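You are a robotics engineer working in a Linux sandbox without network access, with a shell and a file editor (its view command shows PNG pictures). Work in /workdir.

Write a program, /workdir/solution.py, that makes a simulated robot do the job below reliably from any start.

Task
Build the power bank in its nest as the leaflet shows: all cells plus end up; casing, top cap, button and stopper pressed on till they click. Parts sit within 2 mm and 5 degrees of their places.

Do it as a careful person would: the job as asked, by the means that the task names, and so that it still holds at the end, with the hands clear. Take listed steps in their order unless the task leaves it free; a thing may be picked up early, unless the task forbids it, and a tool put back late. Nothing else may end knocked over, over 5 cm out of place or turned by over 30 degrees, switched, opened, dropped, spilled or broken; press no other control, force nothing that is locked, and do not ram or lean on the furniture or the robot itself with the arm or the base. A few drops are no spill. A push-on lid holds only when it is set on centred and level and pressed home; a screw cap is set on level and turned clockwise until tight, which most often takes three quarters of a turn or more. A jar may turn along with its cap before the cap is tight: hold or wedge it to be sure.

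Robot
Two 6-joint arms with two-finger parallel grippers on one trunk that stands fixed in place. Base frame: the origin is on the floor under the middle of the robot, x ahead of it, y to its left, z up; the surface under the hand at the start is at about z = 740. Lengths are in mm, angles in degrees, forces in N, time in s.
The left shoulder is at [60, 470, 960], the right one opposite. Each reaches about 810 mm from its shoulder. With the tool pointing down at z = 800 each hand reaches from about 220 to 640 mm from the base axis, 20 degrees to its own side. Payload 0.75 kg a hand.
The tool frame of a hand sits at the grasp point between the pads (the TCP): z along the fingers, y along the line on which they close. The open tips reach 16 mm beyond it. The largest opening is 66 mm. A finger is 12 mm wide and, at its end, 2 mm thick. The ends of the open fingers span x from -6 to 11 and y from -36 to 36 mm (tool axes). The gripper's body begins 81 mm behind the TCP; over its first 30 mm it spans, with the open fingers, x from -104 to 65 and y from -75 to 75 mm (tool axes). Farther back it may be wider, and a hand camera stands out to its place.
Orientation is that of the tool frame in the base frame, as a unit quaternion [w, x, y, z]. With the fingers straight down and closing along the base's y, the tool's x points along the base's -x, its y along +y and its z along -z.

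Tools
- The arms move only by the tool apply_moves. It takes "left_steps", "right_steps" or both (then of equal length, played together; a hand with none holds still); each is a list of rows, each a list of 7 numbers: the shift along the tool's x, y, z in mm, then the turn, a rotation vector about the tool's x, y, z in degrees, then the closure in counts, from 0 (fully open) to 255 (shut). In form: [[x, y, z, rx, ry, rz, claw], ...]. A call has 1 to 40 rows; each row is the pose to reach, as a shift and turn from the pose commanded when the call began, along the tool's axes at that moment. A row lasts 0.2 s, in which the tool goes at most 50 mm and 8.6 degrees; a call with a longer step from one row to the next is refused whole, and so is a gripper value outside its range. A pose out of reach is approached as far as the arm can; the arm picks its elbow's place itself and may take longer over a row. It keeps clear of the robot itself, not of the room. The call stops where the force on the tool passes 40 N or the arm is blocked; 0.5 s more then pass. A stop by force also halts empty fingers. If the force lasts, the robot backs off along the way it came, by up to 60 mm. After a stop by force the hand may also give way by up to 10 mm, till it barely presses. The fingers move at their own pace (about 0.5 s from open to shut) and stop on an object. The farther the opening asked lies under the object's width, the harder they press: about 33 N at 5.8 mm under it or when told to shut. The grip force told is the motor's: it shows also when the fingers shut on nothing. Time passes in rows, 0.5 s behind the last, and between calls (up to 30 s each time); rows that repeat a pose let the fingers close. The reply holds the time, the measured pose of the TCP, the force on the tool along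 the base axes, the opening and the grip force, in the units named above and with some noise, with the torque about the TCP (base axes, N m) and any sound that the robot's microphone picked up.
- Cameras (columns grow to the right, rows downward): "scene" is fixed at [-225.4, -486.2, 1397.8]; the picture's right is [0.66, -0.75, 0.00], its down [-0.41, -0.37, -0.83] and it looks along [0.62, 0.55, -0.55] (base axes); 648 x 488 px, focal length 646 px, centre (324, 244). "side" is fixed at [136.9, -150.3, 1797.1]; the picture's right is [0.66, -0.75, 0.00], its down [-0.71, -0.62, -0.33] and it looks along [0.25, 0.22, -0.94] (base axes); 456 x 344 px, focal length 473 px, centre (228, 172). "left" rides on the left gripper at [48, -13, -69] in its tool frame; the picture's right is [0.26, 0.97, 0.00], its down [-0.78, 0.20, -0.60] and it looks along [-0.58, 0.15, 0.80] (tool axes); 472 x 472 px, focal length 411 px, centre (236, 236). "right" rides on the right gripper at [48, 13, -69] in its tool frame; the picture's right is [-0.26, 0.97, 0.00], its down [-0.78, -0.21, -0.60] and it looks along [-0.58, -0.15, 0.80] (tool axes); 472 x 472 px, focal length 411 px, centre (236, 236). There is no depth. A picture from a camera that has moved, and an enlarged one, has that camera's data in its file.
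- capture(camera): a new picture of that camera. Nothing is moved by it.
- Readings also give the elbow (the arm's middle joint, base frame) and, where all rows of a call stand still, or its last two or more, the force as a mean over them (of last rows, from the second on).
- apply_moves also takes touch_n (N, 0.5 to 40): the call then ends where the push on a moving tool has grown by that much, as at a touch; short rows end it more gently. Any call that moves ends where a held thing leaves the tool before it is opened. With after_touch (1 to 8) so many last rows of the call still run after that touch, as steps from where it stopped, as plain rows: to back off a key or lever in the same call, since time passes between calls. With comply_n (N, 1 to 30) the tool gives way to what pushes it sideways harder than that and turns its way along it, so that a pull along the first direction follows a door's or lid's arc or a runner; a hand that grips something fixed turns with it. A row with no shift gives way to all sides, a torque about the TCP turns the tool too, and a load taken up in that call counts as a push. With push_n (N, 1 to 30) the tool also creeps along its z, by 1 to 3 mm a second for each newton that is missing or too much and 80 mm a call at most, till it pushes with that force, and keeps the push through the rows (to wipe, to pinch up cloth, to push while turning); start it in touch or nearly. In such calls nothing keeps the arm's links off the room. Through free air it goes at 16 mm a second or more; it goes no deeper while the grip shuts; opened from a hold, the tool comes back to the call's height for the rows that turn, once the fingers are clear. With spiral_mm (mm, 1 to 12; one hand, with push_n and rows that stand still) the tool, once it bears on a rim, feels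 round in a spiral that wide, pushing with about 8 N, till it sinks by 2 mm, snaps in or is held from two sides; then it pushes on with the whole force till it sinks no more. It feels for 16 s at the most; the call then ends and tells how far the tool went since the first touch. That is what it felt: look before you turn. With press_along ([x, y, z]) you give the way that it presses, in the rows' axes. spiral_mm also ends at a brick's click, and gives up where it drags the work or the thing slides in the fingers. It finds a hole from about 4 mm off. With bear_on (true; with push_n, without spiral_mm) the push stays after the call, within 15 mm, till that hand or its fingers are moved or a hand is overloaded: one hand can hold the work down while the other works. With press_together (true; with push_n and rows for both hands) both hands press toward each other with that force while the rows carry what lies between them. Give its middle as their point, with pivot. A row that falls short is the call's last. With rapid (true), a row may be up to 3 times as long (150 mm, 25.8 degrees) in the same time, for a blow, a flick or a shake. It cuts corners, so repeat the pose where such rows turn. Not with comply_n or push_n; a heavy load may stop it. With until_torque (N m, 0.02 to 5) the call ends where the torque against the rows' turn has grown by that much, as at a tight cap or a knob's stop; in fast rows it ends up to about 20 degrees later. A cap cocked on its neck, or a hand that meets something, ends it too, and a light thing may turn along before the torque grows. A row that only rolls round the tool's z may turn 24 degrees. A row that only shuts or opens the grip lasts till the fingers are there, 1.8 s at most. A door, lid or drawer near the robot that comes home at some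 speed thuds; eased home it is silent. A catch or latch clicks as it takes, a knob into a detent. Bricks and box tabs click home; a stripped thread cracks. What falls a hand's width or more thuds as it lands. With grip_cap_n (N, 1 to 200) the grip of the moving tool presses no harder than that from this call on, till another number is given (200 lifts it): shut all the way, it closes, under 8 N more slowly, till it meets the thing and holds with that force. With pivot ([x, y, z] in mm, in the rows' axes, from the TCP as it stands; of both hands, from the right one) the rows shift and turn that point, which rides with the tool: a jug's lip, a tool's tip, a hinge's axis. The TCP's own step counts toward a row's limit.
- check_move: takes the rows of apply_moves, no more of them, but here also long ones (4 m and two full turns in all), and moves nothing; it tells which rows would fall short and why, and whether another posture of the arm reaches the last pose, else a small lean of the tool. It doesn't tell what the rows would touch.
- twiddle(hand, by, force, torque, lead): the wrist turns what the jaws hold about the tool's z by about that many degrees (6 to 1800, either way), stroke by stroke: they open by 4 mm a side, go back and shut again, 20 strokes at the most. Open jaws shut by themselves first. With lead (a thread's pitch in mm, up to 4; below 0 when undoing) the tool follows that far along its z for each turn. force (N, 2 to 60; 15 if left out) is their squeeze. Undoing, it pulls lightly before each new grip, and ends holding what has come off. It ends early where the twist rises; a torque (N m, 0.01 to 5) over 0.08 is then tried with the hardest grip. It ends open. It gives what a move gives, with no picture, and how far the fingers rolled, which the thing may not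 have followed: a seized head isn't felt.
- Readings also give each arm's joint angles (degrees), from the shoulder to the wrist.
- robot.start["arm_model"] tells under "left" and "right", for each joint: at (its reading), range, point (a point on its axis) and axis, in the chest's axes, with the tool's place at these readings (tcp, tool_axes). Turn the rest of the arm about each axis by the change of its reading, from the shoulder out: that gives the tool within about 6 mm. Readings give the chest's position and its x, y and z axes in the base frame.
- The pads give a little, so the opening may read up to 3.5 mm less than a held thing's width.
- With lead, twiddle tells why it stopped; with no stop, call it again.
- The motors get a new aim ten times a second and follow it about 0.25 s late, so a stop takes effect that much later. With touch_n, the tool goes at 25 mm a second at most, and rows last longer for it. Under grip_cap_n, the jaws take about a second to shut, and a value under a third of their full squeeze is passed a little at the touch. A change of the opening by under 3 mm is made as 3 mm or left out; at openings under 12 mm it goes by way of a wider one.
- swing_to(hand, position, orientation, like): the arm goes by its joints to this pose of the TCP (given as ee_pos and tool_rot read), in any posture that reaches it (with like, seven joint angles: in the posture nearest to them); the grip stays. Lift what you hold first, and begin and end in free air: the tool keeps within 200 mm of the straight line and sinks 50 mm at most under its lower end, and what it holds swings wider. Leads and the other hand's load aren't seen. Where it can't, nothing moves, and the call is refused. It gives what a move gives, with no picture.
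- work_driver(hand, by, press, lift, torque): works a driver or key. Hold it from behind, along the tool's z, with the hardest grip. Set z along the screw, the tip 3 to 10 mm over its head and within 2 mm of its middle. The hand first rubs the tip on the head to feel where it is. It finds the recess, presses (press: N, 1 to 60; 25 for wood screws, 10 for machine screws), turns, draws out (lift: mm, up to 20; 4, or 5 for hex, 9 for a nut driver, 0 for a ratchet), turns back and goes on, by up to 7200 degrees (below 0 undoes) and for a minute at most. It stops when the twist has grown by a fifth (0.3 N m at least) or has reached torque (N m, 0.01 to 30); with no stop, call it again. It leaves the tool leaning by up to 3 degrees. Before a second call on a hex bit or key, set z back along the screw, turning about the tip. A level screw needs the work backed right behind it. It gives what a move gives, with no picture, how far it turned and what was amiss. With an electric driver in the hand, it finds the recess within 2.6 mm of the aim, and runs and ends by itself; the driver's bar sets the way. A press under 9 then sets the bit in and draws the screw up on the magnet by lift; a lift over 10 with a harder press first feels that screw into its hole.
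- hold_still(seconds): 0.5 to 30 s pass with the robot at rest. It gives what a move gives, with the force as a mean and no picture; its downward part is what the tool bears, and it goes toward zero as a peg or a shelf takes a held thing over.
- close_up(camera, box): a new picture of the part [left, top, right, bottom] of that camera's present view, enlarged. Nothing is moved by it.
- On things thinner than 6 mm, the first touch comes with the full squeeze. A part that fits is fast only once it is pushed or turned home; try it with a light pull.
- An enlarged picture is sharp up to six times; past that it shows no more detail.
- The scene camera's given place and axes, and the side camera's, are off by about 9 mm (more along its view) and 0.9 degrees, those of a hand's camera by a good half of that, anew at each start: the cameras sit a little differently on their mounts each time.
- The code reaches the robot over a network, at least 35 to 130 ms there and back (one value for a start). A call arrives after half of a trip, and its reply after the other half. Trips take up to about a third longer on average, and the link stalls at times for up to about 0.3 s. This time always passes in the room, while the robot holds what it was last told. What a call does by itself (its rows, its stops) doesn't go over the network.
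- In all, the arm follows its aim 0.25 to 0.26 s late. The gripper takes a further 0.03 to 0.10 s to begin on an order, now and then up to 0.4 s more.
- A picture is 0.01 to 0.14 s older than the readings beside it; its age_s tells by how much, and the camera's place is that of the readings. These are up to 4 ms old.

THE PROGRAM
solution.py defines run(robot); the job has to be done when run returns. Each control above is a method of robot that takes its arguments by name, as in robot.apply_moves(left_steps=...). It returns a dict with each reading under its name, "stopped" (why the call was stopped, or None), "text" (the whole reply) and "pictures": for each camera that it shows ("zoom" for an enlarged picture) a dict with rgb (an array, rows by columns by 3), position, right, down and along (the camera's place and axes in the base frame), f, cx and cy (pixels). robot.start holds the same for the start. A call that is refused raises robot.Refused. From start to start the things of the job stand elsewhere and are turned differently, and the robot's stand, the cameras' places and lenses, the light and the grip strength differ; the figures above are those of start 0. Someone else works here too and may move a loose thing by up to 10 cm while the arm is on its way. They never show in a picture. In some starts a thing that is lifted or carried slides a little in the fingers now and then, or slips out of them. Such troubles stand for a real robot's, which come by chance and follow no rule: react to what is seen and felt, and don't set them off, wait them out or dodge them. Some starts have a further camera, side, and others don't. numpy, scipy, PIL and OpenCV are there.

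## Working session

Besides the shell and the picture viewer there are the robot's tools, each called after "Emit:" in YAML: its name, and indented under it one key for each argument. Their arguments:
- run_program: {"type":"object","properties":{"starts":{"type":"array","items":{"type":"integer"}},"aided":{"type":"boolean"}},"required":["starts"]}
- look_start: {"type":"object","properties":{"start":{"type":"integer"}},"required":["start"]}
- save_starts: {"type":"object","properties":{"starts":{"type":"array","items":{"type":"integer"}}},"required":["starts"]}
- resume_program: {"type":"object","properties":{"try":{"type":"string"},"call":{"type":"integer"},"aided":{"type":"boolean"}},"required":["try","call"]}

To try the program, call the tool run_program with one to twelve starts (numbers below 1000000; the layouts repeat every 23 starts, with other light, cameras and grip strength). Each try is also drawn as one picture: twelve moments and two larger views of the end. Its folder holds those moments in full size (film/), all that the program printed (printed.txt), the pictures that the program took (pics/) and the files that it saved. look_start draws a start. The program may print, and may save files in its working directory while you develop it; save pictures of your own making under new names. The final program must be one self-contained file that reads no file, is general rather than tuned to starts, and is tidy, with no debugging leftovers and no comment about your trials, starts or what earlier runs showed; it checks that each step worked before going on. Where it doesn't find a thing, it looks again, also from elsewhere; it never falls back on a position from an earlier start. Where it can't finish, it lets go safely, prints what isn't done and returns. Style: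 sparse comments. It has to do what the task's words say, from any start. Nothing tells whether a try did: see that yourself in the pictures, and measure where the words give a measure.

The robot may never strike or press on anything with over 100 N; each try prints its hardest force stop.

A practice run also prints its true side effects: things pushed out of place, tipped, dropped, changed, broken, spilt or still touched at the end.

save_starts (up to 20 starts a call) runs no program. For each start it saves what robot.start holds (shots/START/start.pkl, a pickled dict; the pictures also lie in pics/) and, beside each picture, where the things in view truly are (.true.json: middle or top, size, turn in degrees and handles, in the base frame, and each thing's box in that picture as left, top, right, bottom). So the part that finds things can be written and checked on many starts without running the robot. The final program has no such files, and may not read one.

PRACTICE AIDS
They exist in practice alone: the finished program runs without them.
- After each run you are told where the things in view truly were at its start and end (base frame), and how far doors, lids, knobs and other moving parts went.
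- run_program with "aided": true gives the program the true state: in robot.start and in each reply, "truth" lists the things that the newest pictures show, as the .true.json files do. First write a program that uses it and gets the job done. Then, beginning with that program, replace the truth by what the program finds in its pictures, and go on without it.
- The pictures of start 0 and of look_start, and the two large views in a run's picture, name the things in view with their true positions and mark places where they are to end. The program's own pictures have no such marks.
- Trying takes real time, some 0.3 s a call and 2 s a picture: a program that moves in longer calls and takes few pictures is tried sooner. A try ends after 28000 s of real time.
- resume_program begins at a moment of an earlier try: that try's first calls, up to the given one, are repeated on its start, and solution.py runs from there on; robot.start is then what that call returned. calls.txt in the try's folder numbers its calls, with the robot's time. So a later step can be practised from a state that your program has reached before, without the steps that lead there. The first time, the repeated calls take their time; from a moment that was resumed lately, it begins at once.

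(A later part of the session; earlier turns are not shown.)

Emit:
run_program:
  starts: [2,3,4,5,6,7,8,9,10,11,12]
  aided: true

```text
start 2: the program ran to its end; ended at 68 s after 42 calls; force stops 0; side effects: none; picture: runs/017_start2/film.png
truly, at the start (base frame, mm): bottom cap middle [306.0, 341.0, 751.0], turned -91.0 degrees; green contact plate middle [363.0, 340.0, 754.0], turned -91.0 degrees; black cell holder middle [334.0, 163.0, 746.0], turned 147.0 degrees; round cell middle [584.0, 62.0, 772.0], turned 164.0 degrees; round cell middle [543.0, -112.0, 778.0], turned -146.0 degrees; round cell middle [550.0, -150.0, 778.0], turned 144.0 degrees; round cell middle [487.0, -235.0, 778.0], turned -95.0 degrees; round cell middle [504.0, -295.0, 772.0], turned -93.0 degrees; orange cell holder middle [517.0, 336.0, 754.0], turned -132.0 degrees; red contact plate middle [508.0, -145.0, 754.0], turned -90.0 degrees; control board middle [452.0, -145.0, 758.0], turned -90.0 degrees; outer casing middle [516.0, 198.0, 754.0], turned -3.0 degrees; top cap middle [343.0, 69.0, 745.0], turned -3.0 degrees; power button middle [312.0, -206.0, 752.0], turned -48.0 degrees; dust stopper middle [551.0, 104.0, 746.0], turned 86.0 degrees; cell mat middle [450.0, -145.0, 750.0], turned -90.0 degrees
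truly, at the end (base frame, mm): bottom cap middle [306.0, 341.0, 751.0], turned -91.0 degrees; green contact plate middle [363.0, 340.0, 754.0], turned -91.0 degrees; black cell holder middle [334.0, 163.0, 746.0], turned 147.0 degrees; round cell middle [584.0, 62.0, 772.0], turned 164.0 degrees; round cell middle [543.0, -112.0, 778.0], turned -146.0 degrees; round cell middle [550.0, -150.0, 778.0], turned 144.0 degrees; round cell middle [487.0, -235.0, 778.0], turned -95.0 degrees; round cell middle [504.0, -295.0, 772.0], turned -93.0 degrees; orange cell holder middle [517.0, 336.0, 754.0], turned -132.0 degrees; red contact plate middle [508.0, -145.0, 754.0], turned -90.0 degrees; control board middle [452.0, -145.0, 758.0], turned -90.0 degrees; outer casing middle [516.0, 198.0, 754.0], turned -3.0 degrees; top cap middle [343.0, 69.0, 745.0], turned -3.0 degrees; power button middle [312.0, -206.0, 752.0], turned -48.0 degrees; dust stopper middle [551.0, 104.0, 746.0], turned 86.0 degrees; flat battery pack middle [365.0, -460.0, 756.0], turned -90.0 degrees

start 3: the program ran to its end; ended at 64 s after 42 calls; force stops 0; side effects: none; picture: runs/017_start3/film.png
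truly, at the start (base frame, mm): bottom cap middle [336.0, 118.0, 745.0], turned 103.0 degrees; green contact plate middle [393.0, 302.0, 754.0], turned -89.0 degrees; black cell holder middle [470.0, 335.0, 752.0], turned 95.0 degrees; round cell middle [332.0, 24.0, 772.0], turned -109.0 degrees; round cell middle [566.0, -83.0, 778.0], turned -88.0 degrees; round cell middle [647.0, -192.0, 772.0], turned -102.0 degrees; round cell middle [562.0, -264.0, 772.0], turned -143.0 degrees; round cell middle [497.0, -283.0, 772.0], turned -74.0 degrees; orange cell holder middle [415.0, 54.0, 748.0], turned -72.0 degrees; red contact plate middle [503.0, -125.0, 754.0], turned -88.0 degrees; control board middle [447.0, -128.0, 758.0], turned -88.0 degrees; outer casing middle [323.0, 277.0, 760.0], turned 105.0 degrees; top cap middle [387.0, -30.0, 751.0], turned -180.0 degrees; power button middle [448.0, -216.0, 752.0], turned -30.0 degrees; dust stopper middle [313.0, -289.0, 746.0], turned 78.0 degrees; cell mat middle [445.0, -128.0, 750.0], turned -88.0 degrees
truly, at the end (base frame, mm): bottom cap middle [336.0, 118.0, 745.0], turned 103.0 degrees; green contact plate middle [393.0, 302.0, 754.0], turned -89.0 degrees; black cell holder middle [470.0, 335.0, 752.0], turned 95.0 degrees; round cell middle [332.0, 24.0, 772.0], turned -109.0 degrees; round cell middle [566.0, -83.0, 778.0], turned -88.0 degrees; round cell middle [647.0, -192.0, 772.0], turned -102.0 degrees; round cell middle [562.0, -264.0, 772.0], turned -143.0 degrees; round cell middle [497.0, -283.0, 772.0], turned -74.0 degrees; orange cell holder middle [415.0, 54.0, 748.0], turned -72.0 degrees; red contact plate middle [503.0, -125.0, 754.0], turned -88.0 degrees; control board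 middle [447.0, -128.0, 758.0], turned -88.0 degrees; outer casing middle [323.0, 277.0, 760.0], turned 105.0 degrees; top cap middle [387.0, -30.0, 751.0], turned -180.0 degrees; dust stopper middle [313.0, -289.0, 746.0], turned 78.0 degrees; flat battery pack middle [365.0, -460.0, 756.0], turned -90.0 degrees; main board middle [365.0, -550.0, 755.0], turned -90.0 degrees

start 4: the program ran to its end; ended at 67 s after 42 calls; force stops 0; side effects: none; picture: runs/017_start4/film.png
truly, at the start (base frame, mm): bottom cap middle [336.0, 87.0, 745.0], turned -168.0 degrees; green contact plate middle [375.0, 368.0, 754.0], turned -98.0 degrees; black cell holder middle [442.0, 425.0, 752.0], turned 105.0 degrees; round cell middle [409.0, -7.0, 772.0], turned 137.0 degrees; round cell middle [341.0, -91.0, 778.0], turned -52.0 degrees; round cell middle [381.0, -149.0, 778.0], turned 52.0 degrees; round cell middle [684.0, -183.0, 772.0], turned -124.0 degrees; round cell middle [323.0, -280.0, 749.0], turned 174.0 degrees; orange cell holder middle [425.0, 193.0, 748.0], turned -92.0 degrees; red contact plate middle [489.0, -160.0, 754.0], turned -95.0 degrees; control board middle [433.0, -154.0, 758.0], turned -95.0 degrees; outer casing middle [549.0, 416.0, 760.0], turned -82.0 degrees; top cap middle [449.0, -294.0, 749.0], turned 98.0 degrees; power button middle [553.0, 45.0, 746.0], turned 89.0 degrees; dust stopper middle [614.0, -307.0, 746.0], turned 161.0 degrees; cell mat middle [431.0, -154.0, 750.0], turned -95.0 degrees
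truly, at the end (base frame, mm): bottom cap middle [336.0, 87.0, 745.0], turned -168.0 degrees; green contact plate middle [375.0, 368.0, 754.0], turned -98.0 degrees; black cell holder middle [442.0, 425.0, 752.0], turned 105.0 degrees; round cell middle [409.0, -7.0, 772.0], turned 137.0 degrees; round cell middle [341.0, -91.0, 778.0], turned -52.0 degrees; round cell middle [381.0, -149.0, 778.0], turned 52.0 degrees; round cell middle [684.0, -183.0, 772.0], turned -124.0 degrees; round cell middle [323.0, -280.0, 749.0], turned 174.0 degrees; orange cell holder middle [425.0, 193.0, 748.0], turned -92.0 degrees; red contact plate middle [489.0, -160.0, 754.0], turned -95.0 degrees; control board middle [433.0, -154.0, 758.0], turned -95.0 degrees; outer casing middle [549.0, 416.0, 760.0], turned -82.0 degrees; top cap middle [449.0, -294.0, 749.0], turned 98.0 degrees; power button middle [553.0, 45.0, 746.0], turned 89.0 degrees; dust stopper middle [614.0, -307.0, 746.0], turned 161.0 degrees; flat battery pack middle [365.0, -460.0, 756.0], turned -90.0 degrees

start 5: the program ran to its end; ended at 69 s after 42 calls; force stops 0; side effects: none; picture: runs/017_start5/film.png
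truly, at the start (base frame, mm): bottom cap middle [404.0, 218.0, 745.0], turned -2.0 degrees; green contact plate middle [379.0, 350.0, 754.0], turned -96.0 degrees; black cell holder middle [364.0, 69.0, 746.0], turned -74.0 degrees; round cell middle [584.0, 18.0, 772.0], turned -91.0 degrees; round cell middle [552.0, -129.0, 778.0], turned -93.0 degrees; round cell middle [550.0, -169.0, 778.0], turned -93.0 degrees; round cell middle [619.0, -179.0, 772.0], turned -35.0 degrees; round cell middle [338.0, -239.0, 778.0], turned 150.0 degrees; orange cell holder middle [541.0, 163.0, 751.0], turned 4.0 degrees; red contact plate middle [486.0, -166.0, 754.0], turned -93.0 degrees; control board middle [430.0, -163.0, 758.0], turned -93.0 degrees; outer casing middle [609.0, 363.0, 759.0], turned -34.0 degrees; top cap middle [374.0, -65.0, 751.0], turned 159.0 degrees; power button middle [496.0, -49.0, 746.0], turned -8.0 degrees; dust stopper middle [485.0, 73.0, 756.0], turned 91.0 degrees; narrow parts mat middle [440.0, 344.0, 746.0], turned -96.0 degrees
truly, at the end (base frame, mm): bottom cap middle [404.0, 218.0, 745.0], turned -2.0 degrees; green contact plate middle [379.0, 350.0, 754.0], turned -96.0 degrees; black cell holder middle [364.0, 69.0, 746.0], turned -74.0 degrees; round cell middle [584.0, 18.0, 772.0], turned -91.0 degrees; round cell middle [552.0, -129.0, 778.0], turned -93.0 degrees; round cell middle [550.0, -169.0, 778.0], turned -93.0 degrees; round cell middle [619.0, -179.0, 772.0], turned -35.0 degrees; round cell middle [338.0, -239.0, 778.0], turned 150.0 degrees; orange cell holder middle [541.0, 163.0, 751.0], turned 4.0 degrees; red contact plate middle [486.0, -166.0, 754.0], turned -93.0 degrees; control board middle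 [430.0, -163.0, 758.0], turned -93.0 degrees; outer casing middle [609.0, 363.0, 759.0], turned -34.0 degrees; top cap middle [374.0, -65.0, 751.0], turned 159.0 degrees; power button middle [496.0, -49.0, 746.0], turned -8.0 degrees; dust stopper middle [485.0, 73.0, 756.0], turned 91.0 degrees; flat battery pack middle [365.0, -460.0, 756.0], turned -90.0 degrees

start 6: the program ran to its end; ended at 66 s after 42 calls; force stops 0; side effects: none; picture: runs/017_start6/film.png
truly, at the start (base frame, mm): bottom cap middle [391.0, 209.0, 749.0], turned -15.0 degrees; green contact plate middle [405.0, 303.0, 754.0], turned -90.0 degrees; black cell holder middle [460.0, 303.0, 752.0], turned -90.0 degrees; round cell middle [486.0, 193.0, 772.0], turned 124.0 degrees; round cell middle [472.0, 126.0, 772.0], turned -38.0 degrees; round cell middle [640.0, -38.0, 772.0], turned 83.0 degrees; round cell middle [519.0, -126.0, 778.0], turned 145.0 degrees; round cell middle [513.0, -306.0, 778.0], turned -142.0 degrees; orange cell holder middle [568.0, 242.0, 754.0], turned -72.0 degrees; red contact plate middle [543.0, -209.0, 754.0], turned -93.0 degrees; control board middle [487.0, -207.0, 758.0], turned -93.0 degrees; outer casing middle [411.0, 396.0, 759.0], turned 12.0 degrees; top cap middle [482.0, 25.0, 748.0], turned -113.0 degrees; power button middle [569.0, -282.0, 752.0], turned 98.0 degrees; dust stopper middle [568.0, 113.0, 745.0], turned 177.0 degrees; cell mat middle [485.0, -206.0, 750.0], turned -93.0 degrees
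truly, at the end (base frame, mm): bottom cap middle [391.0, 209.0, 749.0], turned -15.0 degrees; green contact plate middle [405.0, 303.0, 754.0], turned -90.0 degrees; black cell holder middle [460.0, 303.0, 752.0], turned -90.0 degrees; round cell middle [486.0, 193.0, 772.0], turned 124.0 degrees; round cell middle [472.0, 126.0, 772.0], turned -38.0 degrees; round cell middle [640.0, -38.0, 772.0], turned 83.0 degrees; round cell middle [519.0, -126.0, 778.0], turned 145.0 degrees; round cell middle [513.0, -306.0, 778.0], turned -142.0 degrees; orange cell holder middle [568.0, 242.0, 754.0], turned -72.0 degrees; red contact plate middle [543.0, -209.0, 754.0], turned -93.0 degrees; control board middle [487.0, -207.0, 758.0], turned -93.0 degrees; outer casing middle [411.0, 396.0, 759.0], turned 12.0 degrees; top cap middle [482.0, 25.0, 748.0], turned -113.0 degrees; power button middle [569.0, -282.0, 752.0], turned 98.0 degrees; dust stopper middle [568.0, 113.0, 745.0], turned 177.0 degrees; flat battery pack middle [415.0, -510.0, 756.0], turned -90.0 degrees

start 7: the program ran to its end; ended at 69 s after 43 calls; force stops 0; side effects: none; picture: runs/017_start7/film.png
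truly, at the start (base frame, mm): bottom cap middle [307.0, 217.0, 745.0], turned 97.0 degrees; green contact plate middle [339.0, 365.0, 754.0], turned -90.0 degrees; black cell holder middle [323.0, 76.0, 746.0], turned 23.0 degrees; round cell middle [460.0, 252.0, 772.0], turned 151.0 degrees; round cell middle [570.0, -63.0, 770.0], turned 175.0 degrees; round cell middle [522.0, -95.0, 778.0], turned -90.0 degrees; round cell middle [311.0, -136.0, 778.0], turned 111.0 degrees; round cell middle [605.0, -125.0, 772.0], turned 23.0 degrees; orange cell holder middle [377.0, 244.0, 751.0], turned -78.0 degrees; red contact plate middle [458.0, -95.0, 754.0], turned -90.0 degrees; control board middle [402.0, -95.0, 758.0], turned -90.0 degrees; outer casing middle [526.0, 163.0, 754.0], turned -90.0 degrees; top cap middle [517.0, -277.0, 745.0], turned 34.0 degrees; power button middle [336.0, 19.0, 746.0], turned 112.0 degrees; dust stopper middle [514.0, 35.0, 746.0], turned -82.0 degrees; cell mat middle [400.0, -95.0, 750.0], turned -90.0 degrees
truly, at the end (base frame, mm): bottom cap middle [307.0, 217.0, 745.0], turned 97.0 degrees; green contact plate middle [339.0, 365.0, 754.0], turned -90.0 degrees; black cell holder middle [323.0, 76.0, 746.0], turned 23.0 degrees; round cell middle [460.0, 252.0, 772.0], turned 151.0 degrees; round cell middle [570.0, -63.0, 770.0], turned 175.0 degrees; round cell middle [522.0, -95.0, 778.0], turned -90.0 degrees; round cell middle [311.0, -136.0, 778.0], turned 111.0 degrees; round cell middle [605.0, -125.0, 772.0], turned 23.0 degrees; orange cell holder middle [377.0, 244.0, 751.0], turned -78.0 degrees; red contact plate middle [458.0, -95.0, 754.0], turned -90.0 degrees; control board middle [402.0, -95.0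, 758.0], turned -90.0 degrees; outer casing middle [526.0, 163.0, 754.0], turned -90.0 degrees; top cap middle [517.0, -277.0, 745.0], turned 34.0 degrees; power button middle [336.0, 19.0, 746.0], turned 112.0 degrees; dust stopper middle [514.0, 35.0, 746.0], turned -82.0 degrees; flat battery pack middle [315.0, -410.0, 756.0], turned -90.0 degrees

start 8: the program ran to its end; ended at 64 s after 42 calls; force stops 0; side effects: none; picture: runs/017_start8/film.png
truly, at the start (base frame, mm): bottom cap middle [485.0, 199.0, 751.0], turned 95.0 degrees; green contact plate middle [386.0, 221.0, 754.0], turned -90.0 degrees; black cell holder middle [412.0, 97.0, 749.0], turned -78.0 degrees; round cell middle [557.0, -81.0, 749.0], turned -90.0 degrees; round cell middle [552.0, -123.0, 778.0], turned -74.0 degrees; round cell middle [578.0, -220.0, 778.0], turned -87.0 degrees; round cell middle [732.0, -272.0, 772.0], turned 114.0 degrees; round cell middle [332.0, -330.0, 778.0], turned 157.0 degrees; orange cell holder middle [397.0, -35.0, 748.0], turned -141.0 degrees; red contact plate middle [514.0, -224.0, 754.0], turned -87.0 degrees; control board middle [458.0, -227.0, 758.0], turned -87.0 degrees; outer casing middle [634.0, 295.0, 758.0], turned -14.0 degrees; top cap middle [384.0, -282.0, 751.0], turned 91.0 degrees; dust stopper middle [582.0, -43.0, 746.0], turned 73.0 degrees; cell mat middle [456.0, -227.0, 750.0], turned -87.0 degrees; narrow parts mat middle [447.0, 221.0, 746.0], turned -90.0 degrees
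truly, at the end (base frame, mm): bottom cap middle [485.0, 199.0, 751.0], turned 95.0 degrees; green contact plate middle [386.0, 221.0, 754.0], turned -90.0 degrees; black cell holder middle [412.0, 97.0, 749.0], turned -78.0 degrees; round cell middle [557.0, -81.0, 749.0], turned -90.0 degrees; round cell middle [552.0, -123.0, 778.0], turned -74.0 degrees; round cell middle [578.0, -220.0, 778.0], turned -87.0 degrees; round cell middle [732.0, -272.0, 772.0], turned 114.0 degrees; round cell middle [332.0, -330.0, 778.0], turned 157.0 degrees; orange cell holder middle [397.0, -35.0, 748.0], turned -141.0 degrees; red contact plate middle [514.0, -224.0, 754.0], turned -87.0 degrees; control board middle [458.0, -227.0, 758.0], turned -87.0 degrees; outer casing middle [634.0, 295.0, 758.0], turned -14.0 degrees; top cap middle [384.0, -282.0, 751.0], turned 91.0 degrees; dust stopper middle [582.0, -43.0, 746.0], turned 73.0 degrees; flat battery pack middle [365.0, -560.0, 756.0], turned -90.0 degrees; main board middle [365.0, -650.0, 755.0], turned -90.0 degrees

start 9: the program ran to its end; ended at 66 s after 42 calls; force stops 0; side effects: none; picture: runs/017_start9/film.png
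truly, at the start (base frame, mm): bottom cap middle [304.0, 333.0, 751.0], turned -102.0 degrees; green contact plate middle [365.0, 245.0, 754.0], turned -92.0 degrees; black cell holder middle [416.0, 33.0, 746.0], turned -81.0 degrees; round cell middle [356.0, -24.0, 772.0], turned -93.0 degrees; round cell middle [360.0, -108.0, 772.0], turned 84.0 degrees; round cell middle [572.0, -245.0, 778.0], turned -90.0 degrees; round cell middle [696.0, -271.0, 772.0], turned -42.0 degrees; round cell middle [366.0, -395.0, 772.0], turned 105.0 degrees; orange cell holder middle [590.0, 302.0, 752.0], turned -179.0 degrees; red contact plate middle [508.0, -245.0, 754.0], turned -90.0 degrees; control board middle [452.0, -245.0, 758.0], turned -90.0 degrees; outer casing middle [580.0, 12.0, 754.0], turned -97.0 degrees; top cap middle [380.0, -283.0, 751.0], turned -105.0 degrees; power button middle [634.0, -268.0, 746.0], turned -70.0 degrees; dust stopper middle [441.0, -407.0, 746.0], turned -111.0 degrees; narrow parts mat middle [426.0, 243.0, 746.0], turned -92.0 degrees
truly, at the end (base frame, mm): bottom cap middle [304.0, 333.0, 751.0], turned -102.0 degrees; green contact plate middle [365.0, 245.0, 754.0], turned -92.0 degrees; black cell holder middle [416.0, 33.0, 746.0], turned -81.0 degrees; round cell middle [356.0, -24.0, 772.0], turned -93.0 degrees; round cell middle [360.0, -108.0, 772.0], turned 84.0 degrees; round cell middle [572.0, -245.0, 778.0], turned -90.0 degrees; round cell middle [696.0, -271.0, 772.0], turned -42.0 degrees; round cell middle [366.0, -395.0, 772.0], turned 105.0 degrees; orange cell holder middle [590.0, 302.0, 752.0], turned -179.0 degrees; red contact plate middle [508.0, -245.0, 754.0], turned -90.0 degrees; control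 board middle [452.0, -245.0, 758.0], turned -90.0 degrees; outer casing middle [580.0, 12.0, 754.0], turned -97.0 degrees; top cap middle [380.0, -283.0, 751.0], turned -105.0 degrees; power button middle [634.0, -268.0, 746.0], turned -70.0 degrees; dust stopper middle [441.0, -407.0, 746.0], turned -111.0 degrees; flat battery pack middle [365.0, -560.0, 756.0], turned -90.0 degrees

start 10: the program ran to its end; ended at 65 s after 42 calls; force stops 0; side effects: none; picture: runs/017_start10/film.png
truly, at the start (base frame, mm): bottom cap middle [366.0, 459.0, 749.0], turned -20.0 degrees; green contact plate middle [383.0, 364.0, 754.0], turned -95.0 degrees; black cell holder middle [556.0, 291.0, 752.0], turned -78.0 degrees; round cell middle [585.0, -20.0, 772.0], turned 80.0 degrees; round cell middle [572.0, -105.0, 778.0], turned -90.0 degrees; round cell middle [334.0, -143.0, 778.0], turned -147.0 degrees; round cell middle [572.0, -185.0, 778.0], turned -90.0 degrees; round cell middle [620.0, -137.0, 772.0], turned -72.0 degrees; orange cell holder middle [354.0, 200.0, 748.0], turned 122.0 degrees; red contact plate middle [508.0, -145.0, 754.0], turned -90.0 degrees; control board middle [452.0, -145.0, 758.0], turned -90.0 degrees; outer casing middle [492.0, 181.0, 758.0], turned -7.0 degrees; top cap middle [371.0, 29.0, 745.0], turned 171.0 degrees; power button middle [410.0, 83.0, 746.0], turned -158.0 degrees; dust stopper middle [554.0, 101.0, 746.0], turned -130.0 degrees; narrow parts mat middle [443.0, 359.0, 746.0], turned -95.0 degrees
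truly, at the end (base frame, mm): bottom cap middle [366.0, 459.0, 749.0], turned -20.0 degrees; green contact plate middle [383.0, 364.0, 754.0], turned -95.0 degrees; black cell holder middle [556.0, 291.0, 752.0], turned -78.0 degrees; round cell middle [585.0, -20.0, 772.0], turned 80.0 degrees; round cell middle [572.0, -105.0, 778.0], turned -90.0 degrees; round cell middle [334.0, -143.0, 778.0], turned -147.0 degrees; round cell middle [572.0, -185.0, 778.0], turned -90.0 degrees; round cell middle [620.0, -137.0, 772.0], turned -72.0 degrees; orange cell holder middle [354.0, 200.0, 748.0], turned 122.0 degrees; red contact plate middle [508.0, -145.0, 754.0], turned -90.0 degrees; control board middle [452.0, -145.0, 758.0], turned -90.0 degrees; outer casing middle [492.0, 181.0, 758.0], turned -7.0 degrees; top cap middle [371.0, 29.0, 745.0], turned 171.0 degrees; power button middle [410.0, 83.0, 746.0], turned -158.0 degrees; dust stopper middle [554.0, 101.0, 746.0], turned -130.0 degrees; flat battery pack middle [365.0, -460.0, 756.0], turned -90.0 degrees

start 11: the program ran to its end; ended at 70 s after 42 calls; force stops 0; side effects: none; picture: runs/017_start11/film.png
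truly, at the start (base frame, mm): bottom cap middle [495.0, 174.0, 750.0], turned -44.0 degrees; green contact plate middle [366.0, 330.0, 754.0], turned -94.0 degrees; black cell holder middle [317.0, 364.0, 752.0], turned 77.0 degrees; round cell middle [578.0, 88.0, 772.0], turned -162.0 degrees; round cell middle [328.0, -54.0, 778.0], turned 11.0 degrees; round cell middle [547.0, -127.0, 778.0], turned -91.0 degrees; round cell middle [621.0, -165.0, 772.0], turned 15.0 degrees; round cell middle [464.0, -226.0, 778.0], turned 158.0 degrees; orange cell holder middle [500.0, 371.0, 754.0], turned -79.0 degrees; red contact plate middle [483.0, -126.0, 754.0], turned -91.0 degrees; control board middle [427.0, -125.0, 758.0], turned -91.0 degrees; outer casing middle [668.0, 400.0, 754.0], turned -7.0 degrees; top cap middle [368.0, -55.0, 751.0], turned 87.0 degrees; power button middle [483.0, 45.0, 756.0], turned -166.0 degrees; dust stopper middle [284.0, 75.0, 746.0], turned 37.0 degrees; narrow parts mat middle [427.0, 326.0, 746.0], turned -94.0 degrees
truly, at the end (base frame, mm): bottom cap middle [495.0, 174.0, 750.0], turned -44.0 degrees; green contact plate middle [366.0, 330.0, 754.0], turned -94.0 degrees; black cell holder middle [317.0, 364.0, 752.0], turned 77.0 degrees; round cell middle [578.0, 88.0, 772.0], turned -162.0 degrees; round cell middle [328.0, -54.0, 778.0], turned 11.0 degrees; round cell middle [547.0, -127.0, 778.0], turned -91.0 degrees; round cell middle [621.0, -165.0, 772.0], turned 15.0 degrees; round cell middle [464.0, -226.0, 778.0], turned 158.0 degrees; orange cell holder middle [500.0, 371.0, 754.0], turned -79.0 degrees; red contact plate middle [483.0, -126.0, 754.0], turned -91.0 degrees; control board middle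 [427.0, -125.0, 758.0], turned -91.0 degrees; outer casing middle [668.0, 400.0, 754.0], turned -7.0 degrees; top cap middle [368.0, -55.0, 751.0], turned 87.0 degrees; power button middle [483.0, 45.0, 756.0], turned -166.0 degrees; dust stopper middle [284.0, 75.0, 746.0], turned 37.0 degrees; flat battery pack middle [365.0, -460.0, 756.0], turned -90.0 degrees

start 12: the program ran to its end; ended at 67 s after 42 calls; force stops 0; side effects: none; picture: runs/017_start12/film.png
truly, at the start (base frame, mm): bottom cap middle [370.0, 415.0, 750.0], turned 114.0 degrees; green contact plate middle [434.0, 326.0, 754.0], turned -89.0 degrees; black cell holder middle [456.0, 200.0, 746.0], turned -179.0 degrees; round cell middle [410.0, 37.0, 772.0], turned -162.0 degrees; round cell middle [368.0, -81.0, 778.0], turned -112.0 degrees; round cell middle [363.0, -163.0, 778.0], turned 68.0 degrees; round cell middle [364.0, -217.0, 778.0], turned -135.0 degrees; round cell middle [528.0, -284.0, 772.0], turned 41.0 degrees; orange cell holder middle [499.0, 425.0, 751.0], turned 165.0 degrees; red contact plate middle [558.0, -145.0, 754.0], turned -90.0 degrees; control board middle [502.0, -145.0, 758.0], turned -90.0 degrees; outer casing middle [667.0, 405.0, 759.0], turned 162.0 degrees; top cap middle [577.0, -46.0, 751.0], turned 22.0 degrees; power button middle [341.0, 143.0, 746.0], turned -101.0 degrees; dust stopper middle [348.0, -18.0, 746.0], turned 158.0 degrees; cell mat middle [500.0, -145.0, 750.0], turned -90.0 degrees
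truly, at the end (base frame, mm): bottom cap middle [370.0, 415.0, 750.0], turned 114.0 degrees; green contact plate middle [434.0, 326.0, 754.0], turned -89.0 degrees; black cell holder middle [456.0, 200.0, 746.0], turned -179.0 degrees; round cell middle [410.0, 37.0, 772.0], turned -162.0 degrees; round cell middle [368.0, -81.0, 778.0], turned -112.0 degrees; round cell middle [363.0, -163.0, 778.0], turned 68.0 degrees; round cell middle [364.0, -217.0, 778.0], turned -135.0 degrees; round cell middle [528.0, -284.0, 772.0], turned 41.0 degrees; orange cell holder middle [499.0, 425.0, 751.0], turned 165.0 degrees; red contact plate middle [558.0, -145.0, 754.0], turned -90.0 degrees; control board middle [502.0, -145.0, 758.0], turned -90.0 degrees; outer casing middle [667.0, 405.0, 759.0], turned 162.0 degrees; top cap middle [577.0, -46.0, 751.0], turned 22.0 degrees; power button middle [341.0, 143.0, 746.0], turned -101.0 degrees; dust stopper middle [348.0, -18.0, 746.0], turned 158.0 degrees; flat battery pack middle [415.0, -460.0, 756.0], turned -90.0 degrees
```

Emit:
run_program:
  starts: [13,14,15,16,17,18,19,20,21,22]
  aided: true

```text
start 13: the program ran to its end; ended at 66 s after 42 calls; force stops 0; side effects: none; picture: runs/018_start13/film.png
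truly, at the start (base frame, mm): bottom cap middle [337.0, 148.0, 750.0], turned 111.0 degrees; green contact plate middle [393.0, 234.0, 754.0], turned -90.0 degrees; black cell holder middle [496.0, 219.0, 752.0], turned -46.0 degrees; round cell middle [572.0, -10.0, 772.0], turned -106.0 degrees; round cell middle [422.0, -156.0, 778.0], turned -12.0 degrees; round cell middle [572.0, -245.0, 778.0], turned -90.0 degrees; round cell middle [650.0, -275.0, 772.0], turned 21.0 degrees; round cell middle [530.0, -323.0, 778.0], turned 89.0 degrees; orange cell holder middle [344.0, -23.0, 748.0], turned 161.0 degrees; red contact plate middle [508.0, -245.0, 754.0], turned -90.0 degrees; control board middle [452.0, -245.0, 758.0], turned -90.0 degrees; outer casing middle [576.0, 234.0, 787.0], turned -90.0 degrees; top cap middle [596.0, -414.0, 745.0], turned 46.0 degrees; dust stopper middle [404.0, -344.0, 752.0], turned 179.0 degrees; cell mat middle [450.0, -245.0, 750.0], turned -90.0 degrees; narrow parts mat middle [454.0, 234.0, 746.0], turned -90.0 degrees
truly, at the end (base frame, mm): bottom cap middle [337.0, 148.0, 750.0], turned 111.0 degrees; green contact plate middle [393.0, 234.0, 754.0], turned -90.0 degrees; black cell holder middle [496.0, 219.0, 752.0], turned -46.0 degrees; round cell middle [572.0, -10.0, 772.0], turned -106.0 degrees; round cell middle [422.0, -156.0, 778.0], turned -12.0 degrees; round cell middle [572.0, -245.0, 778.0], turned -90.0 degrees; round cell middle [650.0, -275.0, 772.0], turned 21.0 degrees; round cell middle [530.0, -323.0, 778.0], turned 89.0 degrees; orange cell holder middle [344.0, -23.0, 748.0], turned 161.0 degrees; red contact plate middle [508.0, -245.0, 754.0], turned -90.0 degrees; control board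 middle [452.0, -245.0, 758.0], turned -90.0 degrees; outer casing middle [576.0, 234.0, 787.0], turned -90.0 degrees; top cap middle [596.0, -414.0, 745.0], turned 46.0 degrees; power button middle [350.0, -162.0, 752.0], turned -20.0 degrees; dust stopper middle [404.0, -344.0, 752.0], turned 179.0 degrees; flat battery pack middle [365.0, -560.0, 756.0], turned -90.0 degrees

start 14: the program ran to its end; ended at 72 s after 43 calls; force stops 0; side effects: none; picture: runs/018_start14/film.png
truly, at the start (base frame, mm): bottom cap middle [333.0, 27.0, 745.0], turned -37.0 degrees; green contact plate middle [362.0, 233.0, 754.0], turned -93.0 degrees; black cell holder middle [417.0, 230.0, 752.0], turned -93.0 degrees; round cell middle [394.0, -46.0, 772.0], turned 110.0 degrees; round cell middle [556.0, -213.0, 778.0], turned -93.0 degrees; round cell middle [608.0, -254.0, 759.0], turned 104.0 degrees; round cell middle [606.0, -337.0, 749.0], turned 94.0 degrees; round cell middle [562.0, -398.0, 772.0], turned 131.0 degrees; orange cell holder middle [478.0, 325.0, 752.0], turned 111.0 degrees; red contact plate middle [491.0, -250.0, 754.0], turned -93.0 degrees; control board middle [435.0, -247.0, 758.0], turned -93.0 degrees; outer casing middle [425.0, 126.0, 758.0], turned 177.0 degrees; top cap middle [326.0, -110.0, 749.0], turned -107.0 degrees; power button middle [572.0, -109.0, 746.0], turned 147.0 degrees; dust stopper middle [514.0, -57.0, 752.0], turned 104.0 degrees; narrow parts mat middle [423.0, 229.0, 746.0], turned -93.0 degrees
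truly, at the end (base frame, mm): bottom cap middle [333.0, 27.0, 745.0], turned -37.0 degrees; green contact plate middle [362.0, 233.0, 754.0], turned -93.0 degrees; black cell holder middle [417.0, 230.0, 752.0], turned -93.0 degrees; round cell middle [394.0, -46.0, 772.0], turned 110.0 degrees; round cell middle [556.0, -213.0, 778.0], turned -93.0 degrees; round cell middle [608.0, -254.0, 759.0], turned 104.0 degrees; round cell middle [606.0, -337.0, 749.0], turned 94.0 degrees; round cell middle [562.0, -398.0, 772.0], turned 131.0 degrees; orange cell holder middle [478.0, 325.0, 752.0], turned 111.0 degrees; red contact plate middle [491.0, -250.0, 754.0], turned -93.0 degrees; control board middle [435.0, -247.0, 758.0], turned -93.0 degrees; outer casing middle [425.0, 126.0, 758.0], turned 177.0 degrees; top cap middle [326.0, -110.0, 749.0], turned -107.0 degrees; power button middle [572.0, -109.0, 746.0], turned 147.0 degrees; dust stopper middle [514.0, -57.0, 752.0], turned 104.0 degrees; flat battery pack middle [365.0, -560.0, 756.0], turned -90.0 degrees

start 15: the program ran to its end; ended at 81 s after 43 calls; force stops 0; side effects: none; picture: runs/018_start15/film.png
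truly, at the start (base frame, mm): bottom cap middle [579.0, 152.0, 745.0], turned 80.0 degrees; green contact plate middle [388.0, 411.0, 754.0], turned -92.0 degrees; black cell holder middle [555.0, 374.0, 752.0], turned 34.0 degrees; round cell middle [407.0, 97.0, 749.0], turned -6.0 degrees; round cell middle [471.0, 33.0, 778.0], turned 139.0 degrees; round cell middle [543.0, -105.0, 778.0], turned -57.0 degrees; round cell middle [370.0, -124.0, 778.0], turned -99.0 degrees; round cell middle [572.0, -207.0, 772.0], turned -71.0 degrees; orange cell holder middle [340.0, 194.0, 748.0], turned 178.0 degrees; red contact plate middle [508.0, -45.0, 754.0], turned -90.0 degrees; control board middle [452.0, -45.0, 758.0], turned -90.0 degrees; outer casing middle [579.0, 484.0, 760.0], turned -72.0 degrees; top cap middle [394.0, -45.0, 751.0], turned -90.0 degrees; power button middle [332.0, -225.0, 746.0], turned -36.0 degrees; dust stopper middle [366.0, 113.0, 746.0], turned -51.0 degrees; cell mat middle [450.0, -45.0, 750.0], turned -90.0 degrees
truly, at the end (base frame, mm): bottom cap middle [579.0, 152.0, 745.0], turned 80.0 degrees; green contact plate middle [388.0, 411.0, 754.0], turned -92.0 degrees; black cell holder middle [555.0, 374.0, 752.0], turned 34.0 degrees; round cell middle [407.0, 97.0, 749.0], turned -6.0 degrees; round cell middle [471.0, 33.0, 778.0], turned 139.0 degrees; round cell middle [543.0, -105.0, 778.0], turned -57.0 degrees; round cell middle [370.0, -124.0, 778.0], turned -99.0 degrees; round cell middle [572.0, -207.0, 772.0], turned -71.0 degrees; orange cell holder middle [340.0, 194.0, 748.0], turned 178.0 degrees; red contact plate middle [508.0, -45.0, 754.0], turned -90.0 degrees; control board middle [452.0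, -45.0, 758.0], turned -90.0 degrees; outer casing middle [579.0, 484.0, 760.0], turned -72.0 degrees; top cap middle [394.0, -45.0, 751.0], turned -90.0 degrees; power button middle [332.0, -225.0, 746.0], turned -36.0 degrees; dust stopper middle [366.0, 113.0, 746.0], turned -51.0 degrees; main board middle [365.0, -450.0, 755.0], turned -90.0 degrees

start 16: the program ran to its end; ended at 67 s after 42 calls; force stops 0; side effects: none; picture: runs/018_start16/film.png
truly, at the start (base frame, mm): bottom cap middle [303.0, 275.0, 751.0], turned 102.0 degrees; green contact plate middle [386.0, 226.0, 754.0], turned -90.0 degrees; black cell holder middle [441.0, 226.0, 752.0], turned -90.0 degrees; round cell middle [403.0, 79.0, 772.0], turned -14.0 degrees; round cell middle [559.0, -43.0, 772.0], turned 16.0 degrees; round cell middle [388.0, -57.0, 772.0], turned 24.0 degrees; round cell middle [402.0, -278.0, 778.0], turned -62.0 degrees; round cell middle [535.0, -415.0, 772.0], turned 134.0 degrees; orange cell holder middle [600.0, 307.0, 752.0], turned -163.0 degrees; red contact plate middle [508.0, -245.0, 754.0], turned -90.0 degrees; control board middle [452.0, -245.0, 758.0], turned -90.0 degrees; outer casing middle [532.0, 115.0, 758.0], turned 21.0 degrees; top cap middle [378.0, -14.0, 745.0], turned 1.0 degrees; power button middle [513.0, -29.0, 752.0], turned -111.0 degrees; dust stopper middle [293.0, 3.0, 746.0], turned 1.0 degrees; cell mat middle [450.0, -245.0, 750.0], turned -90.0 degrees
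truly, at the end (base frame, mm): bottom cap middle [303.0, 275.0, 751.0], turned 102.0 degrees; green contact plate middle [386.0, 226.0, 754.0], turned -90.0 degrees; black cell holder middle [441.0, 226.0, 752.0], turned -90.0 degrees; round cell middle [403.0, 79.0, 772.0], turned -14.0 degrees; round cell middle [559.0, -43.0, 772.0], turned 16.0 degrees; round cell middle [388.0, -57.0, 772.0], turned 24.0 degrees; round cell middle [402.0, -278.0, 778.0], turned -62.0 degrees; round cell middle [535.0, -415.0, 772.0], turned 134.0 degrees; orange cell holder middle [600.0, 307.0, 752.0], turned -163.0 degrees; red contact plate middle [508.0, -245.0, 754.0], turned -90.0 degrees; control board middle [452.0, -245.0, 758.0], turned -90.0 degrees; outer casing middle [532.0, 115.0, 758.0], turned 21.0 degrees; top cap middle [378.0, -14.0, 745.0], turned 1.0 degrees; power button middle [513.0, -29.0, 752.0], turned -111.0 degrees; dust stopper middle [293.0, 3.0, 746.0], turned 1.0 degrees; flat battery pack middle [365.0, -560.0, 756.0], turned -90.0 degrees

start 17: the program ran to its end; ended at 67 s after 42 calls; force stops 0; side effects: none; picture: runs/018_start17/film.png
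truly, at the start (base frame, mm): bottom cap middle [301.0, 391.0, 751.0], turned -89.0 degrees; green contact plate middle [358.0, 392.0, 754.0], turned -89.0 degrees; black cell holder middle [572.0, 426.0, 751.0], turned -30.0 degrees; round cell middle [533.0, 252.0, 772.0], turned -138.0 degrees; round cell middle [569.0, -38.0, 778.0], turned -88.0 degrees; round cell middle [672.0, -127.0, 772.0], turned -14.0 degrees; round cell middle [633.0, -208.0, 772.0], turned 171.0 degrees; round cell middle [534.0, -228.0, 772.0], turned 46.0 degrees; orange cell holder middle [432.0, 377.0, 754.0], turned 64.0 degrees; red contact plate middle [506.0, -80.0, 754.0], turned -88.0 degrees; control board middle [450.0, -81.0, 758.0], turned -88.0 degrees; outer casing middle [405.0, 211.0, 758.0], turned 149.0 degrees; top cap middle [386.0, 25.0, 750.0], turned 88.0 degrees; power button middle [435.0, 43.0, 746.0], turned -43.0 degrees; dust stopper middle [300.0, -186.0, 748.0], turned -8.0 degrees; narrow parts mat middle [419.0, 394.0, 746.0], turned -89.0 degrees
truly, at the end (base frame, mm): bottom cap middle [301.0, 391.0, 751.0], turned -89.0 degrees; green contact plate middle [358.0, 392.0, 754.0], turned -89.0 degrees; black cell holder middle [572.0, 426.0, 751.0], turned -30.0 degrees; round cell middle [533.0, 252.0, 772.0], turned -138.0 degrees; round cell middle [569.0, -38.0, 778.0], turned -88.0 degrees; round cell middle [672.0, -127.0, 772.0], turned -14.0 degrees; round cell middle [633.0, -208.0, 772.0], turned 171.0 degrees; round cell middle [534.0, -228.0, 772.0], turned 46.0 degrees; orange cell holder middle [432.0, 377.0, 754.0], turned 64.0 degrees; red contact plate middle [506.0, -80.0, 754.0], turned -88.0 degrees; control board middle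 [450.0, -81.0, 758.0], turned -88.0 degrees; outer casing middle [405.0, 211.0, 758.0], turned 149.0 degrees; top cap middle [386.0, 25.0, 750.0], turned 88.0 degrees; power button middle [435.0, 43.0, 746.0], turned -43.0 degrees; flat battery pack middle [365.0, -410.0, 756.0], turned -90.0 degrees; main board middle [365.0, -500.0, 755.0], turned -90.0 degrees

start 18: the program ran to its end; ended at 66 s after 42 calls; force stops 0; side effects: none; picture: runs/018_start18/film.png
truly, at the start (base frame, mm): bottom cap middle [295.0, 291.0, 749.0], turned -89.0 degrees; green contact plate middle [395.0, 235.0, 754.0], turned -85.0 degrees; black cell holder middle [469.0, 71.0, 746.0], turned 21.0 degrees; round cell middle [341.0, -19.0, 772.0], turned 114.0 degrees; round cell middle [386.0, -141.0, 778.0], turned -4.0 degrees; round cell middle [644.0, -280.0, 772.0], turned 48.0 degrees; round cell middle [538.0, -286.0, 778.0], turned -177.0 degrees; round cell middle [569.0, -389.0, 772.0], turned 156.0 degrees; orange cell holder middle [327.0, 59.0, 748.0], turned -39.0 degrees; red contact plate middle [501.0, -234.0, 754.0], turned -94.0 degrees; control board middle [445.0, -230.0, 758.0], turned -94.0 degrees; outer casing middle [625.0, 295.0, 759.0], turned -31.0 degrees; top cap middle [414.0, -417.0, 745.0], turned 6.0 degrees; power button middle [551.0, -60.0, 746.0], turned 120.0 degrees; dust stopper middle [356.0, -126.0, 752.0], turned 22.0 degrees; narrow parts mat middle [456.0, 240.0, 746.0], turned -85.0 degrees
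truly, at the end (base frame, mm): bottom cap middle [295.0, 291.0, 749.0], turned -89.0 degrees; green contact plate middle [395.0, 235.0, 754.0], turned -85.0 degrees; black cell holder middle [469.0, 71.0, 746.0], turned 21.0 degrees; round cell middle [341.0, -19.0, 772.0], turned 114.0 degrees; round cell middle [386.0, -141.0, 778.0], turned -4.0 degrees; round cell middle [644.0, -280.0, 772.0], turned 48.0 degrees; round cell middle [538.0, -286.0, 778.0], turned -177.0 degrees; round cell middle [569.0, -389.0, 772.0], turned 156.0 degrees; orange cell holder middle [327.0, 59.0, 748.0], turned -39.0 degrees; red contact plate middle [501.0, -234.0, 754.0], turned -94.0 degrees; control board middle [445.0, -230.0, 758.0], turned -94.0 degrees; outer casing middle [625.0, 295.0, 759.0], turned -31.0 degrees; top cap middle [414.0, -417.0, 745.0], turned 6.0 degrees; power button middle [551.0, -60.0, 746.0], turned 120.0 degrees; dust stopper middle [356.0, -126.0, 752.0], turned 22.0 degrees; flat battery pack middle [365.0, -560.0, 756.0], turned -90.0 degrees

start 19: the program ran to its end; ended at 64 s after 42 calls; force stops 0; side effects: none; picture: runs/018_start19/film.png
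truly, at the start (base frame, mm): bottom cap middle [389.0, 176.0, 745.0], turned 106.0 degrees; green contact plate middle [382.0, 392.0, 754.0], turned -81.0 degrees; black cell holder middle [511.0, 317.0, 750.0], turned -19.0 degrees; round cell middle [478.0, 196.0, 778.0], turned 170.0 degrees; round cell middle [557.0, 201.0, 772.0], turned 51.0 degrees; round cell middle [374.0, -77.0, 778.0], turned 94.0 degrees; round cell middle [634.0, -171.0, 772.0], turned 144.0 degrees; round cell middle [518.0, -222.0, 778.0], turned 132.0 degrees; orange cell holder middle [497.0, 12.0, 748.0], turned -4.0 degrees; red contact plate middle [500.0, -128.0, 754.0], turned -87.0 degrees; control board middle [445.0, -131.0, 758.0], turned -87.0 degrees; outer casing middle [567.0, 473.0, 760.0], turned 20.0 degrees; top cap middle [412.0, -244.0, 749.0], turned 168.0 degrees; power button middle [396.0, 39.0, 746.0], turned -11.0 degrees; dust stopper middle [373.0, -153.0, 752.0], turned -47.0 degrees; cell mat middle [443.0, -131.0, 750.0], turned -87.0 degrees
truly, at the end (base frame, mm): bottom cap middle [389.0, 176.0, 745.0], turned 106.0 degrees; green contact plate middle [382.0, 392.0, 754.0], turned -81.0 degrees; black cell holder middle [511.0, 317.0, 750.0], turned -19.0 degrees; round cell middle [478.0, 196.0, 778.0], turned 170.0 degrees; round cell middle [557.0, 201.0, 772.0], turned 51.0 degrees; round cell middle [374.0, -77.0, 778.0], turned 94.0 degrees; round cell middle [634.0, -171.0, 772.0], turned 144.0 degrees; round cell middle [518.0, -222.0, 778.0], turned 132.0 degrees; orange cell holder middle [497.0, 12.0, 748.0], turned -4.0 degrees; red contact plate middle [500.0, -128.0, 754.0], turned -87.0 degrees; control board middle [445.0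, -131.0, 758.0], turned -87.0 degrees; outer casing middle [567.0, 473.0, 760.0], turned 20.0 degrees; top cap middle [412.0, -244.0, 749.0], turned 168.0 degrees; power button middle [396.0, 39.0, 746.0], turned -11.0 degrees; dust stopper middle [373.0, -153.0, 752.0], turned -47.0 degrees; flat battery pack middle [365.0, -410.0, 756.0], turned -90.0 degrees

start 20: the program ran to its end; ended at 61 s after 42 calls; force stops 0; side effects: none; picture: runs/018_start20/film.png
truly, at the start (base frame, mm): bottom cap middle [348.0, 273.0, 751.0], turned 84.0 degrees; green contact plate middle [421.0, 226.0, 754.0], turned -89.0 degrees; black cell holder middle [627.0, -39.0, 746.0], turned 108.0 degrees; round cell middle [514.0, 91.0, 772.0], turned 95.0 degrees; round cell middle [613.0, -217.0, 778.0], turned -86.0 degrees; round cell middle [677.0, -258.0, 749.0], turned 92.0 degrees; round cell middle [618.0, -297.0, 778.0], turned -86.0 degrees; round cell middle [614.0, -455.0, 772.0], turned 118.0 degrees; orange cell holder middle [411.0, 10.0, 748.0], turned 74.0 degrees; red contact plate middle [552.0, -262.0, 754.0], turned -86.0 degrees; control board middle [496.0, -265.0, 758.0], turned -86.0 degrees; outer casing middle [560.0, 187.0, 760.0], turned -125.0 degrees; top cap middle [487.0, -396.0, 749.0], turned 78.0 degrees; power button middle [558.0, -361.0, 752.0], turned 8.0 degrees; dust stopper middle [369.0, -99.0, 746.0], turned -146.0 degrees; cell mat middle [494.0, -265.0, 750.0], turned -86.0 degrees
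truly, at the end (base frame, mm): bottom cap middle [348.0, 273.0, 751.0], turned 84.0 degrees; green contact plate middle [421.0, 226.0, 754.0], turned -89.0 degrees; black cell holder middle [627.0, -39.0, 746.0], turned 108.0 degrees; round cell middle [514.0, 91.0, 772.0], turned 95.0 degrees; round cell middle [613.0, -217.0, 778.0], turned -86.0 degrees; round cell middle [677.0, -258.0, 749.0], turned 92.0 degrees; round cell middle [618.0, -297.0, 778.0], turned -86.0 degrees; round cell middle [614.0, -455.0, 772.0], turned 118.0 degrees; orange cell holder middle [411.0, 10.0, 748.0], turned 74.0 degrees; red contact plate middle [552.0, -262.0, 754.0], turned -86.0 degrees; control board middle [496.0, -265.0, 758.0], turned -86.0 degrees; outer casing middle [560.0, 187.0, 760.0], turned -125.0 degrees; top cap middle [487.0, -396.0, 749.0], turned 78.0 degrees; power button middle [558.0, -361.0, 752.0], turned 8.0 degrees; dust stopper middle [369.0, -99.0, 746.0], turned -146.0 degrees; flat battery pack middle [415.0, -560.0, 756.0], turned -90.0 degrees

start 21: the program ran to its end; ended at 69 s after 43 calls; force stops 0; side effects: none; picture: runs/018_start21/film.png
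truly, at the start (base frame, mm): bottom cap middle [458.0, 224.0, 745.0], turned 165.0 degrees; green contact plate middle [336.0, 388.0, 754.0], turned -80.0 degrees; black cell holder middle [310.0, 105.0, 746.0], turned -161.0 degrees; round cell middle [486.0, -6.0, 778.0], turned -11.0 degrees; round cell middle [331.0, -64.0, 778.0], turned 149.0 degrees; round cell middle [360.0, -106.0, 778.0], turned -33.0 degrees; round cell middle [576.0, -136.0, 772.0], turned 165.0 degrees; round cell middle [582.0, -211.0, 772.0], turned 87.0 degrees; orange cell holder middle [305.0, 224.0, 748.0], turned 142.0 degrees; red contact plate middle [458.0, -95.0, 754.0], turned -90.0 degrees; control board middle [402.0, -95.0, 758.0], turned -90.0 degrees; outer casing middle [499.0, 474.0, 760.0], turned 111.0 degrees; top cap middle [348.0, -187.0, 751.0], turned -87.0 degrees; power button middle [280.0, 48.0, 746.0], turned -8.0 degrees; dust stopper middle [491.0, 77.0, 746.0], turned -45.0 degrees; cell mat middle [400.0, -95.0, 750.0], turned -90.0 degrees
truly, at the end (base frame, mm): bottom cap middle [458.0, 224.0, 745.0], turned 165.0 degrees; green contact plate middle [336.0, 388.0, 754.0], turned -80.0 degrees; black cell holder middle [310.0, 105.0, 746.0], turned -161.0 degrees; round cell middle [486.0, -6.0, 778.0], turned -11.0 degrees; round cell middle [331.0, -64.0, 778.0], turned 149.0 degrees; round cell middle [360.0, -106.0, 778.0], turned -33.0 degrees; round cell middle [576.0, -136.0, 772.0], turned 165.0 degrees; round cell middle [582.0, -211.0, 772.0], turned 87.0 degrees; orange cell holder middle [305.0, 224.0, 748.0], turned 142.0 degrees; red contact plate middle [458.0, -95.0, 754.0], turned -90.0 degrees; control board middle [402.0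, -95.0, 758.0], turned -90.0 degrees; outer casing middle [499.0, 474.0, 760.0], turned 111.0 degrees; top cap middle [348.0, -187.0, 751.0], turned -87.0 degrees; power button middle [280.0, 48.0, 746.0], turned -8.0 degrees; dust stopper middle [491.0, 77.0, 746.0], turned -45.0 degrees; flat battery pack middle [315.0, -410.0, 756.0], turned -90.0 degrees

start 22: the program ran to its end; ended at 66 s after 42 calls; force stops 0; side effects: none; picture: runs/018_start22/film.png
truly, at the start (base frame, mm): bottom cap middle [419.0, 186.0, 745.0], turned 46.0 degrees; green contact plate middle [387.0, 331.0, 754.0], turned -94.0 degrees; black cell holder middle [312.0, 185.0, 746.0], turned 84.0 degrees; round cell middle [504.0, 2.0, 778.0], turned -27.0 degrees; round cell middle [345.0, -52.0, 778.0], turned -70.0 degrees; round cell middle [572.0, -145.0, 778.0], turned -90.0 degrees; round cell middle [685.0, -176.0, 772.0], turned -38.0 degrees; round cell middle [364.0, -237.0, 778.0], turned 158.0 degrees; orange cell holder middle [567.0, 195.0, 751.0], turned 73.0 degrees; red contact plate middle [508.0, -145.0, 754.0], turned -90.0 degrees; control board middle [452.0, -145.0, 758.0], turned -90.0 degrees; outer casing middle [389.0, 87.0, 754.0], turned 24.0 degrees; top cap middle [398.0, -328.0, 745.0], turned -5.0 degrees; power button middle [466.0, -10.0, 746.0], turned -51.0 degrees; dust stopper middle [280.0, -85.0, 746.0], turned -45.0 degrees; cell mat middle [450.0, -145.0, 750.0], turned -90.0 degrees
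truly, at the end (base frame, mm): bottom cap middle [419.0, 186.0, 745.0], turned 46.0 degrees; green contact plate middle [387.0, 331.0, 754.0], turned -94.0 degrees; black cell holder middle [312.0, 185.0, 746.0], turned 84.0 degrees; round cell middle [504.0, 2.0, 778.0], turned -27.0 degrees; round cell middle [345.0, -52.0, 778.0], turned -70.0 degrees; round cell middle [572.0, -145.0, 778.0], turned -90.0 degrees; round cell middle [685.0, -176.0, 772.0], turned -38.0 degrees; round cell middle [364.0, -237.0, 778.0], turned 158.0 degrees; orange cell holder middle [567.0, 195.0, 751.0], turned 73.0 degrees; red contact plate middle [508.0, -145.0, 754.0], turned -90.0 degrees; control board middle [452.0, -145.0, 758.0], turned -90.0 degrees; outer casing middle [389.0, 87.0, 754.0], turned 24.0 degrees; top cap middle [398.0, -328.0, 745.0], turned -5.0 degrees; power button middle [466.0, -10.0, 746.0], turned -51.0 degrees; dust stopper middle [280.0, -85.0, 746.0], turned -45.0 degrees; flat battery pack middle [365.0, -460.0, 756.0], turned -90.0 degrees
```

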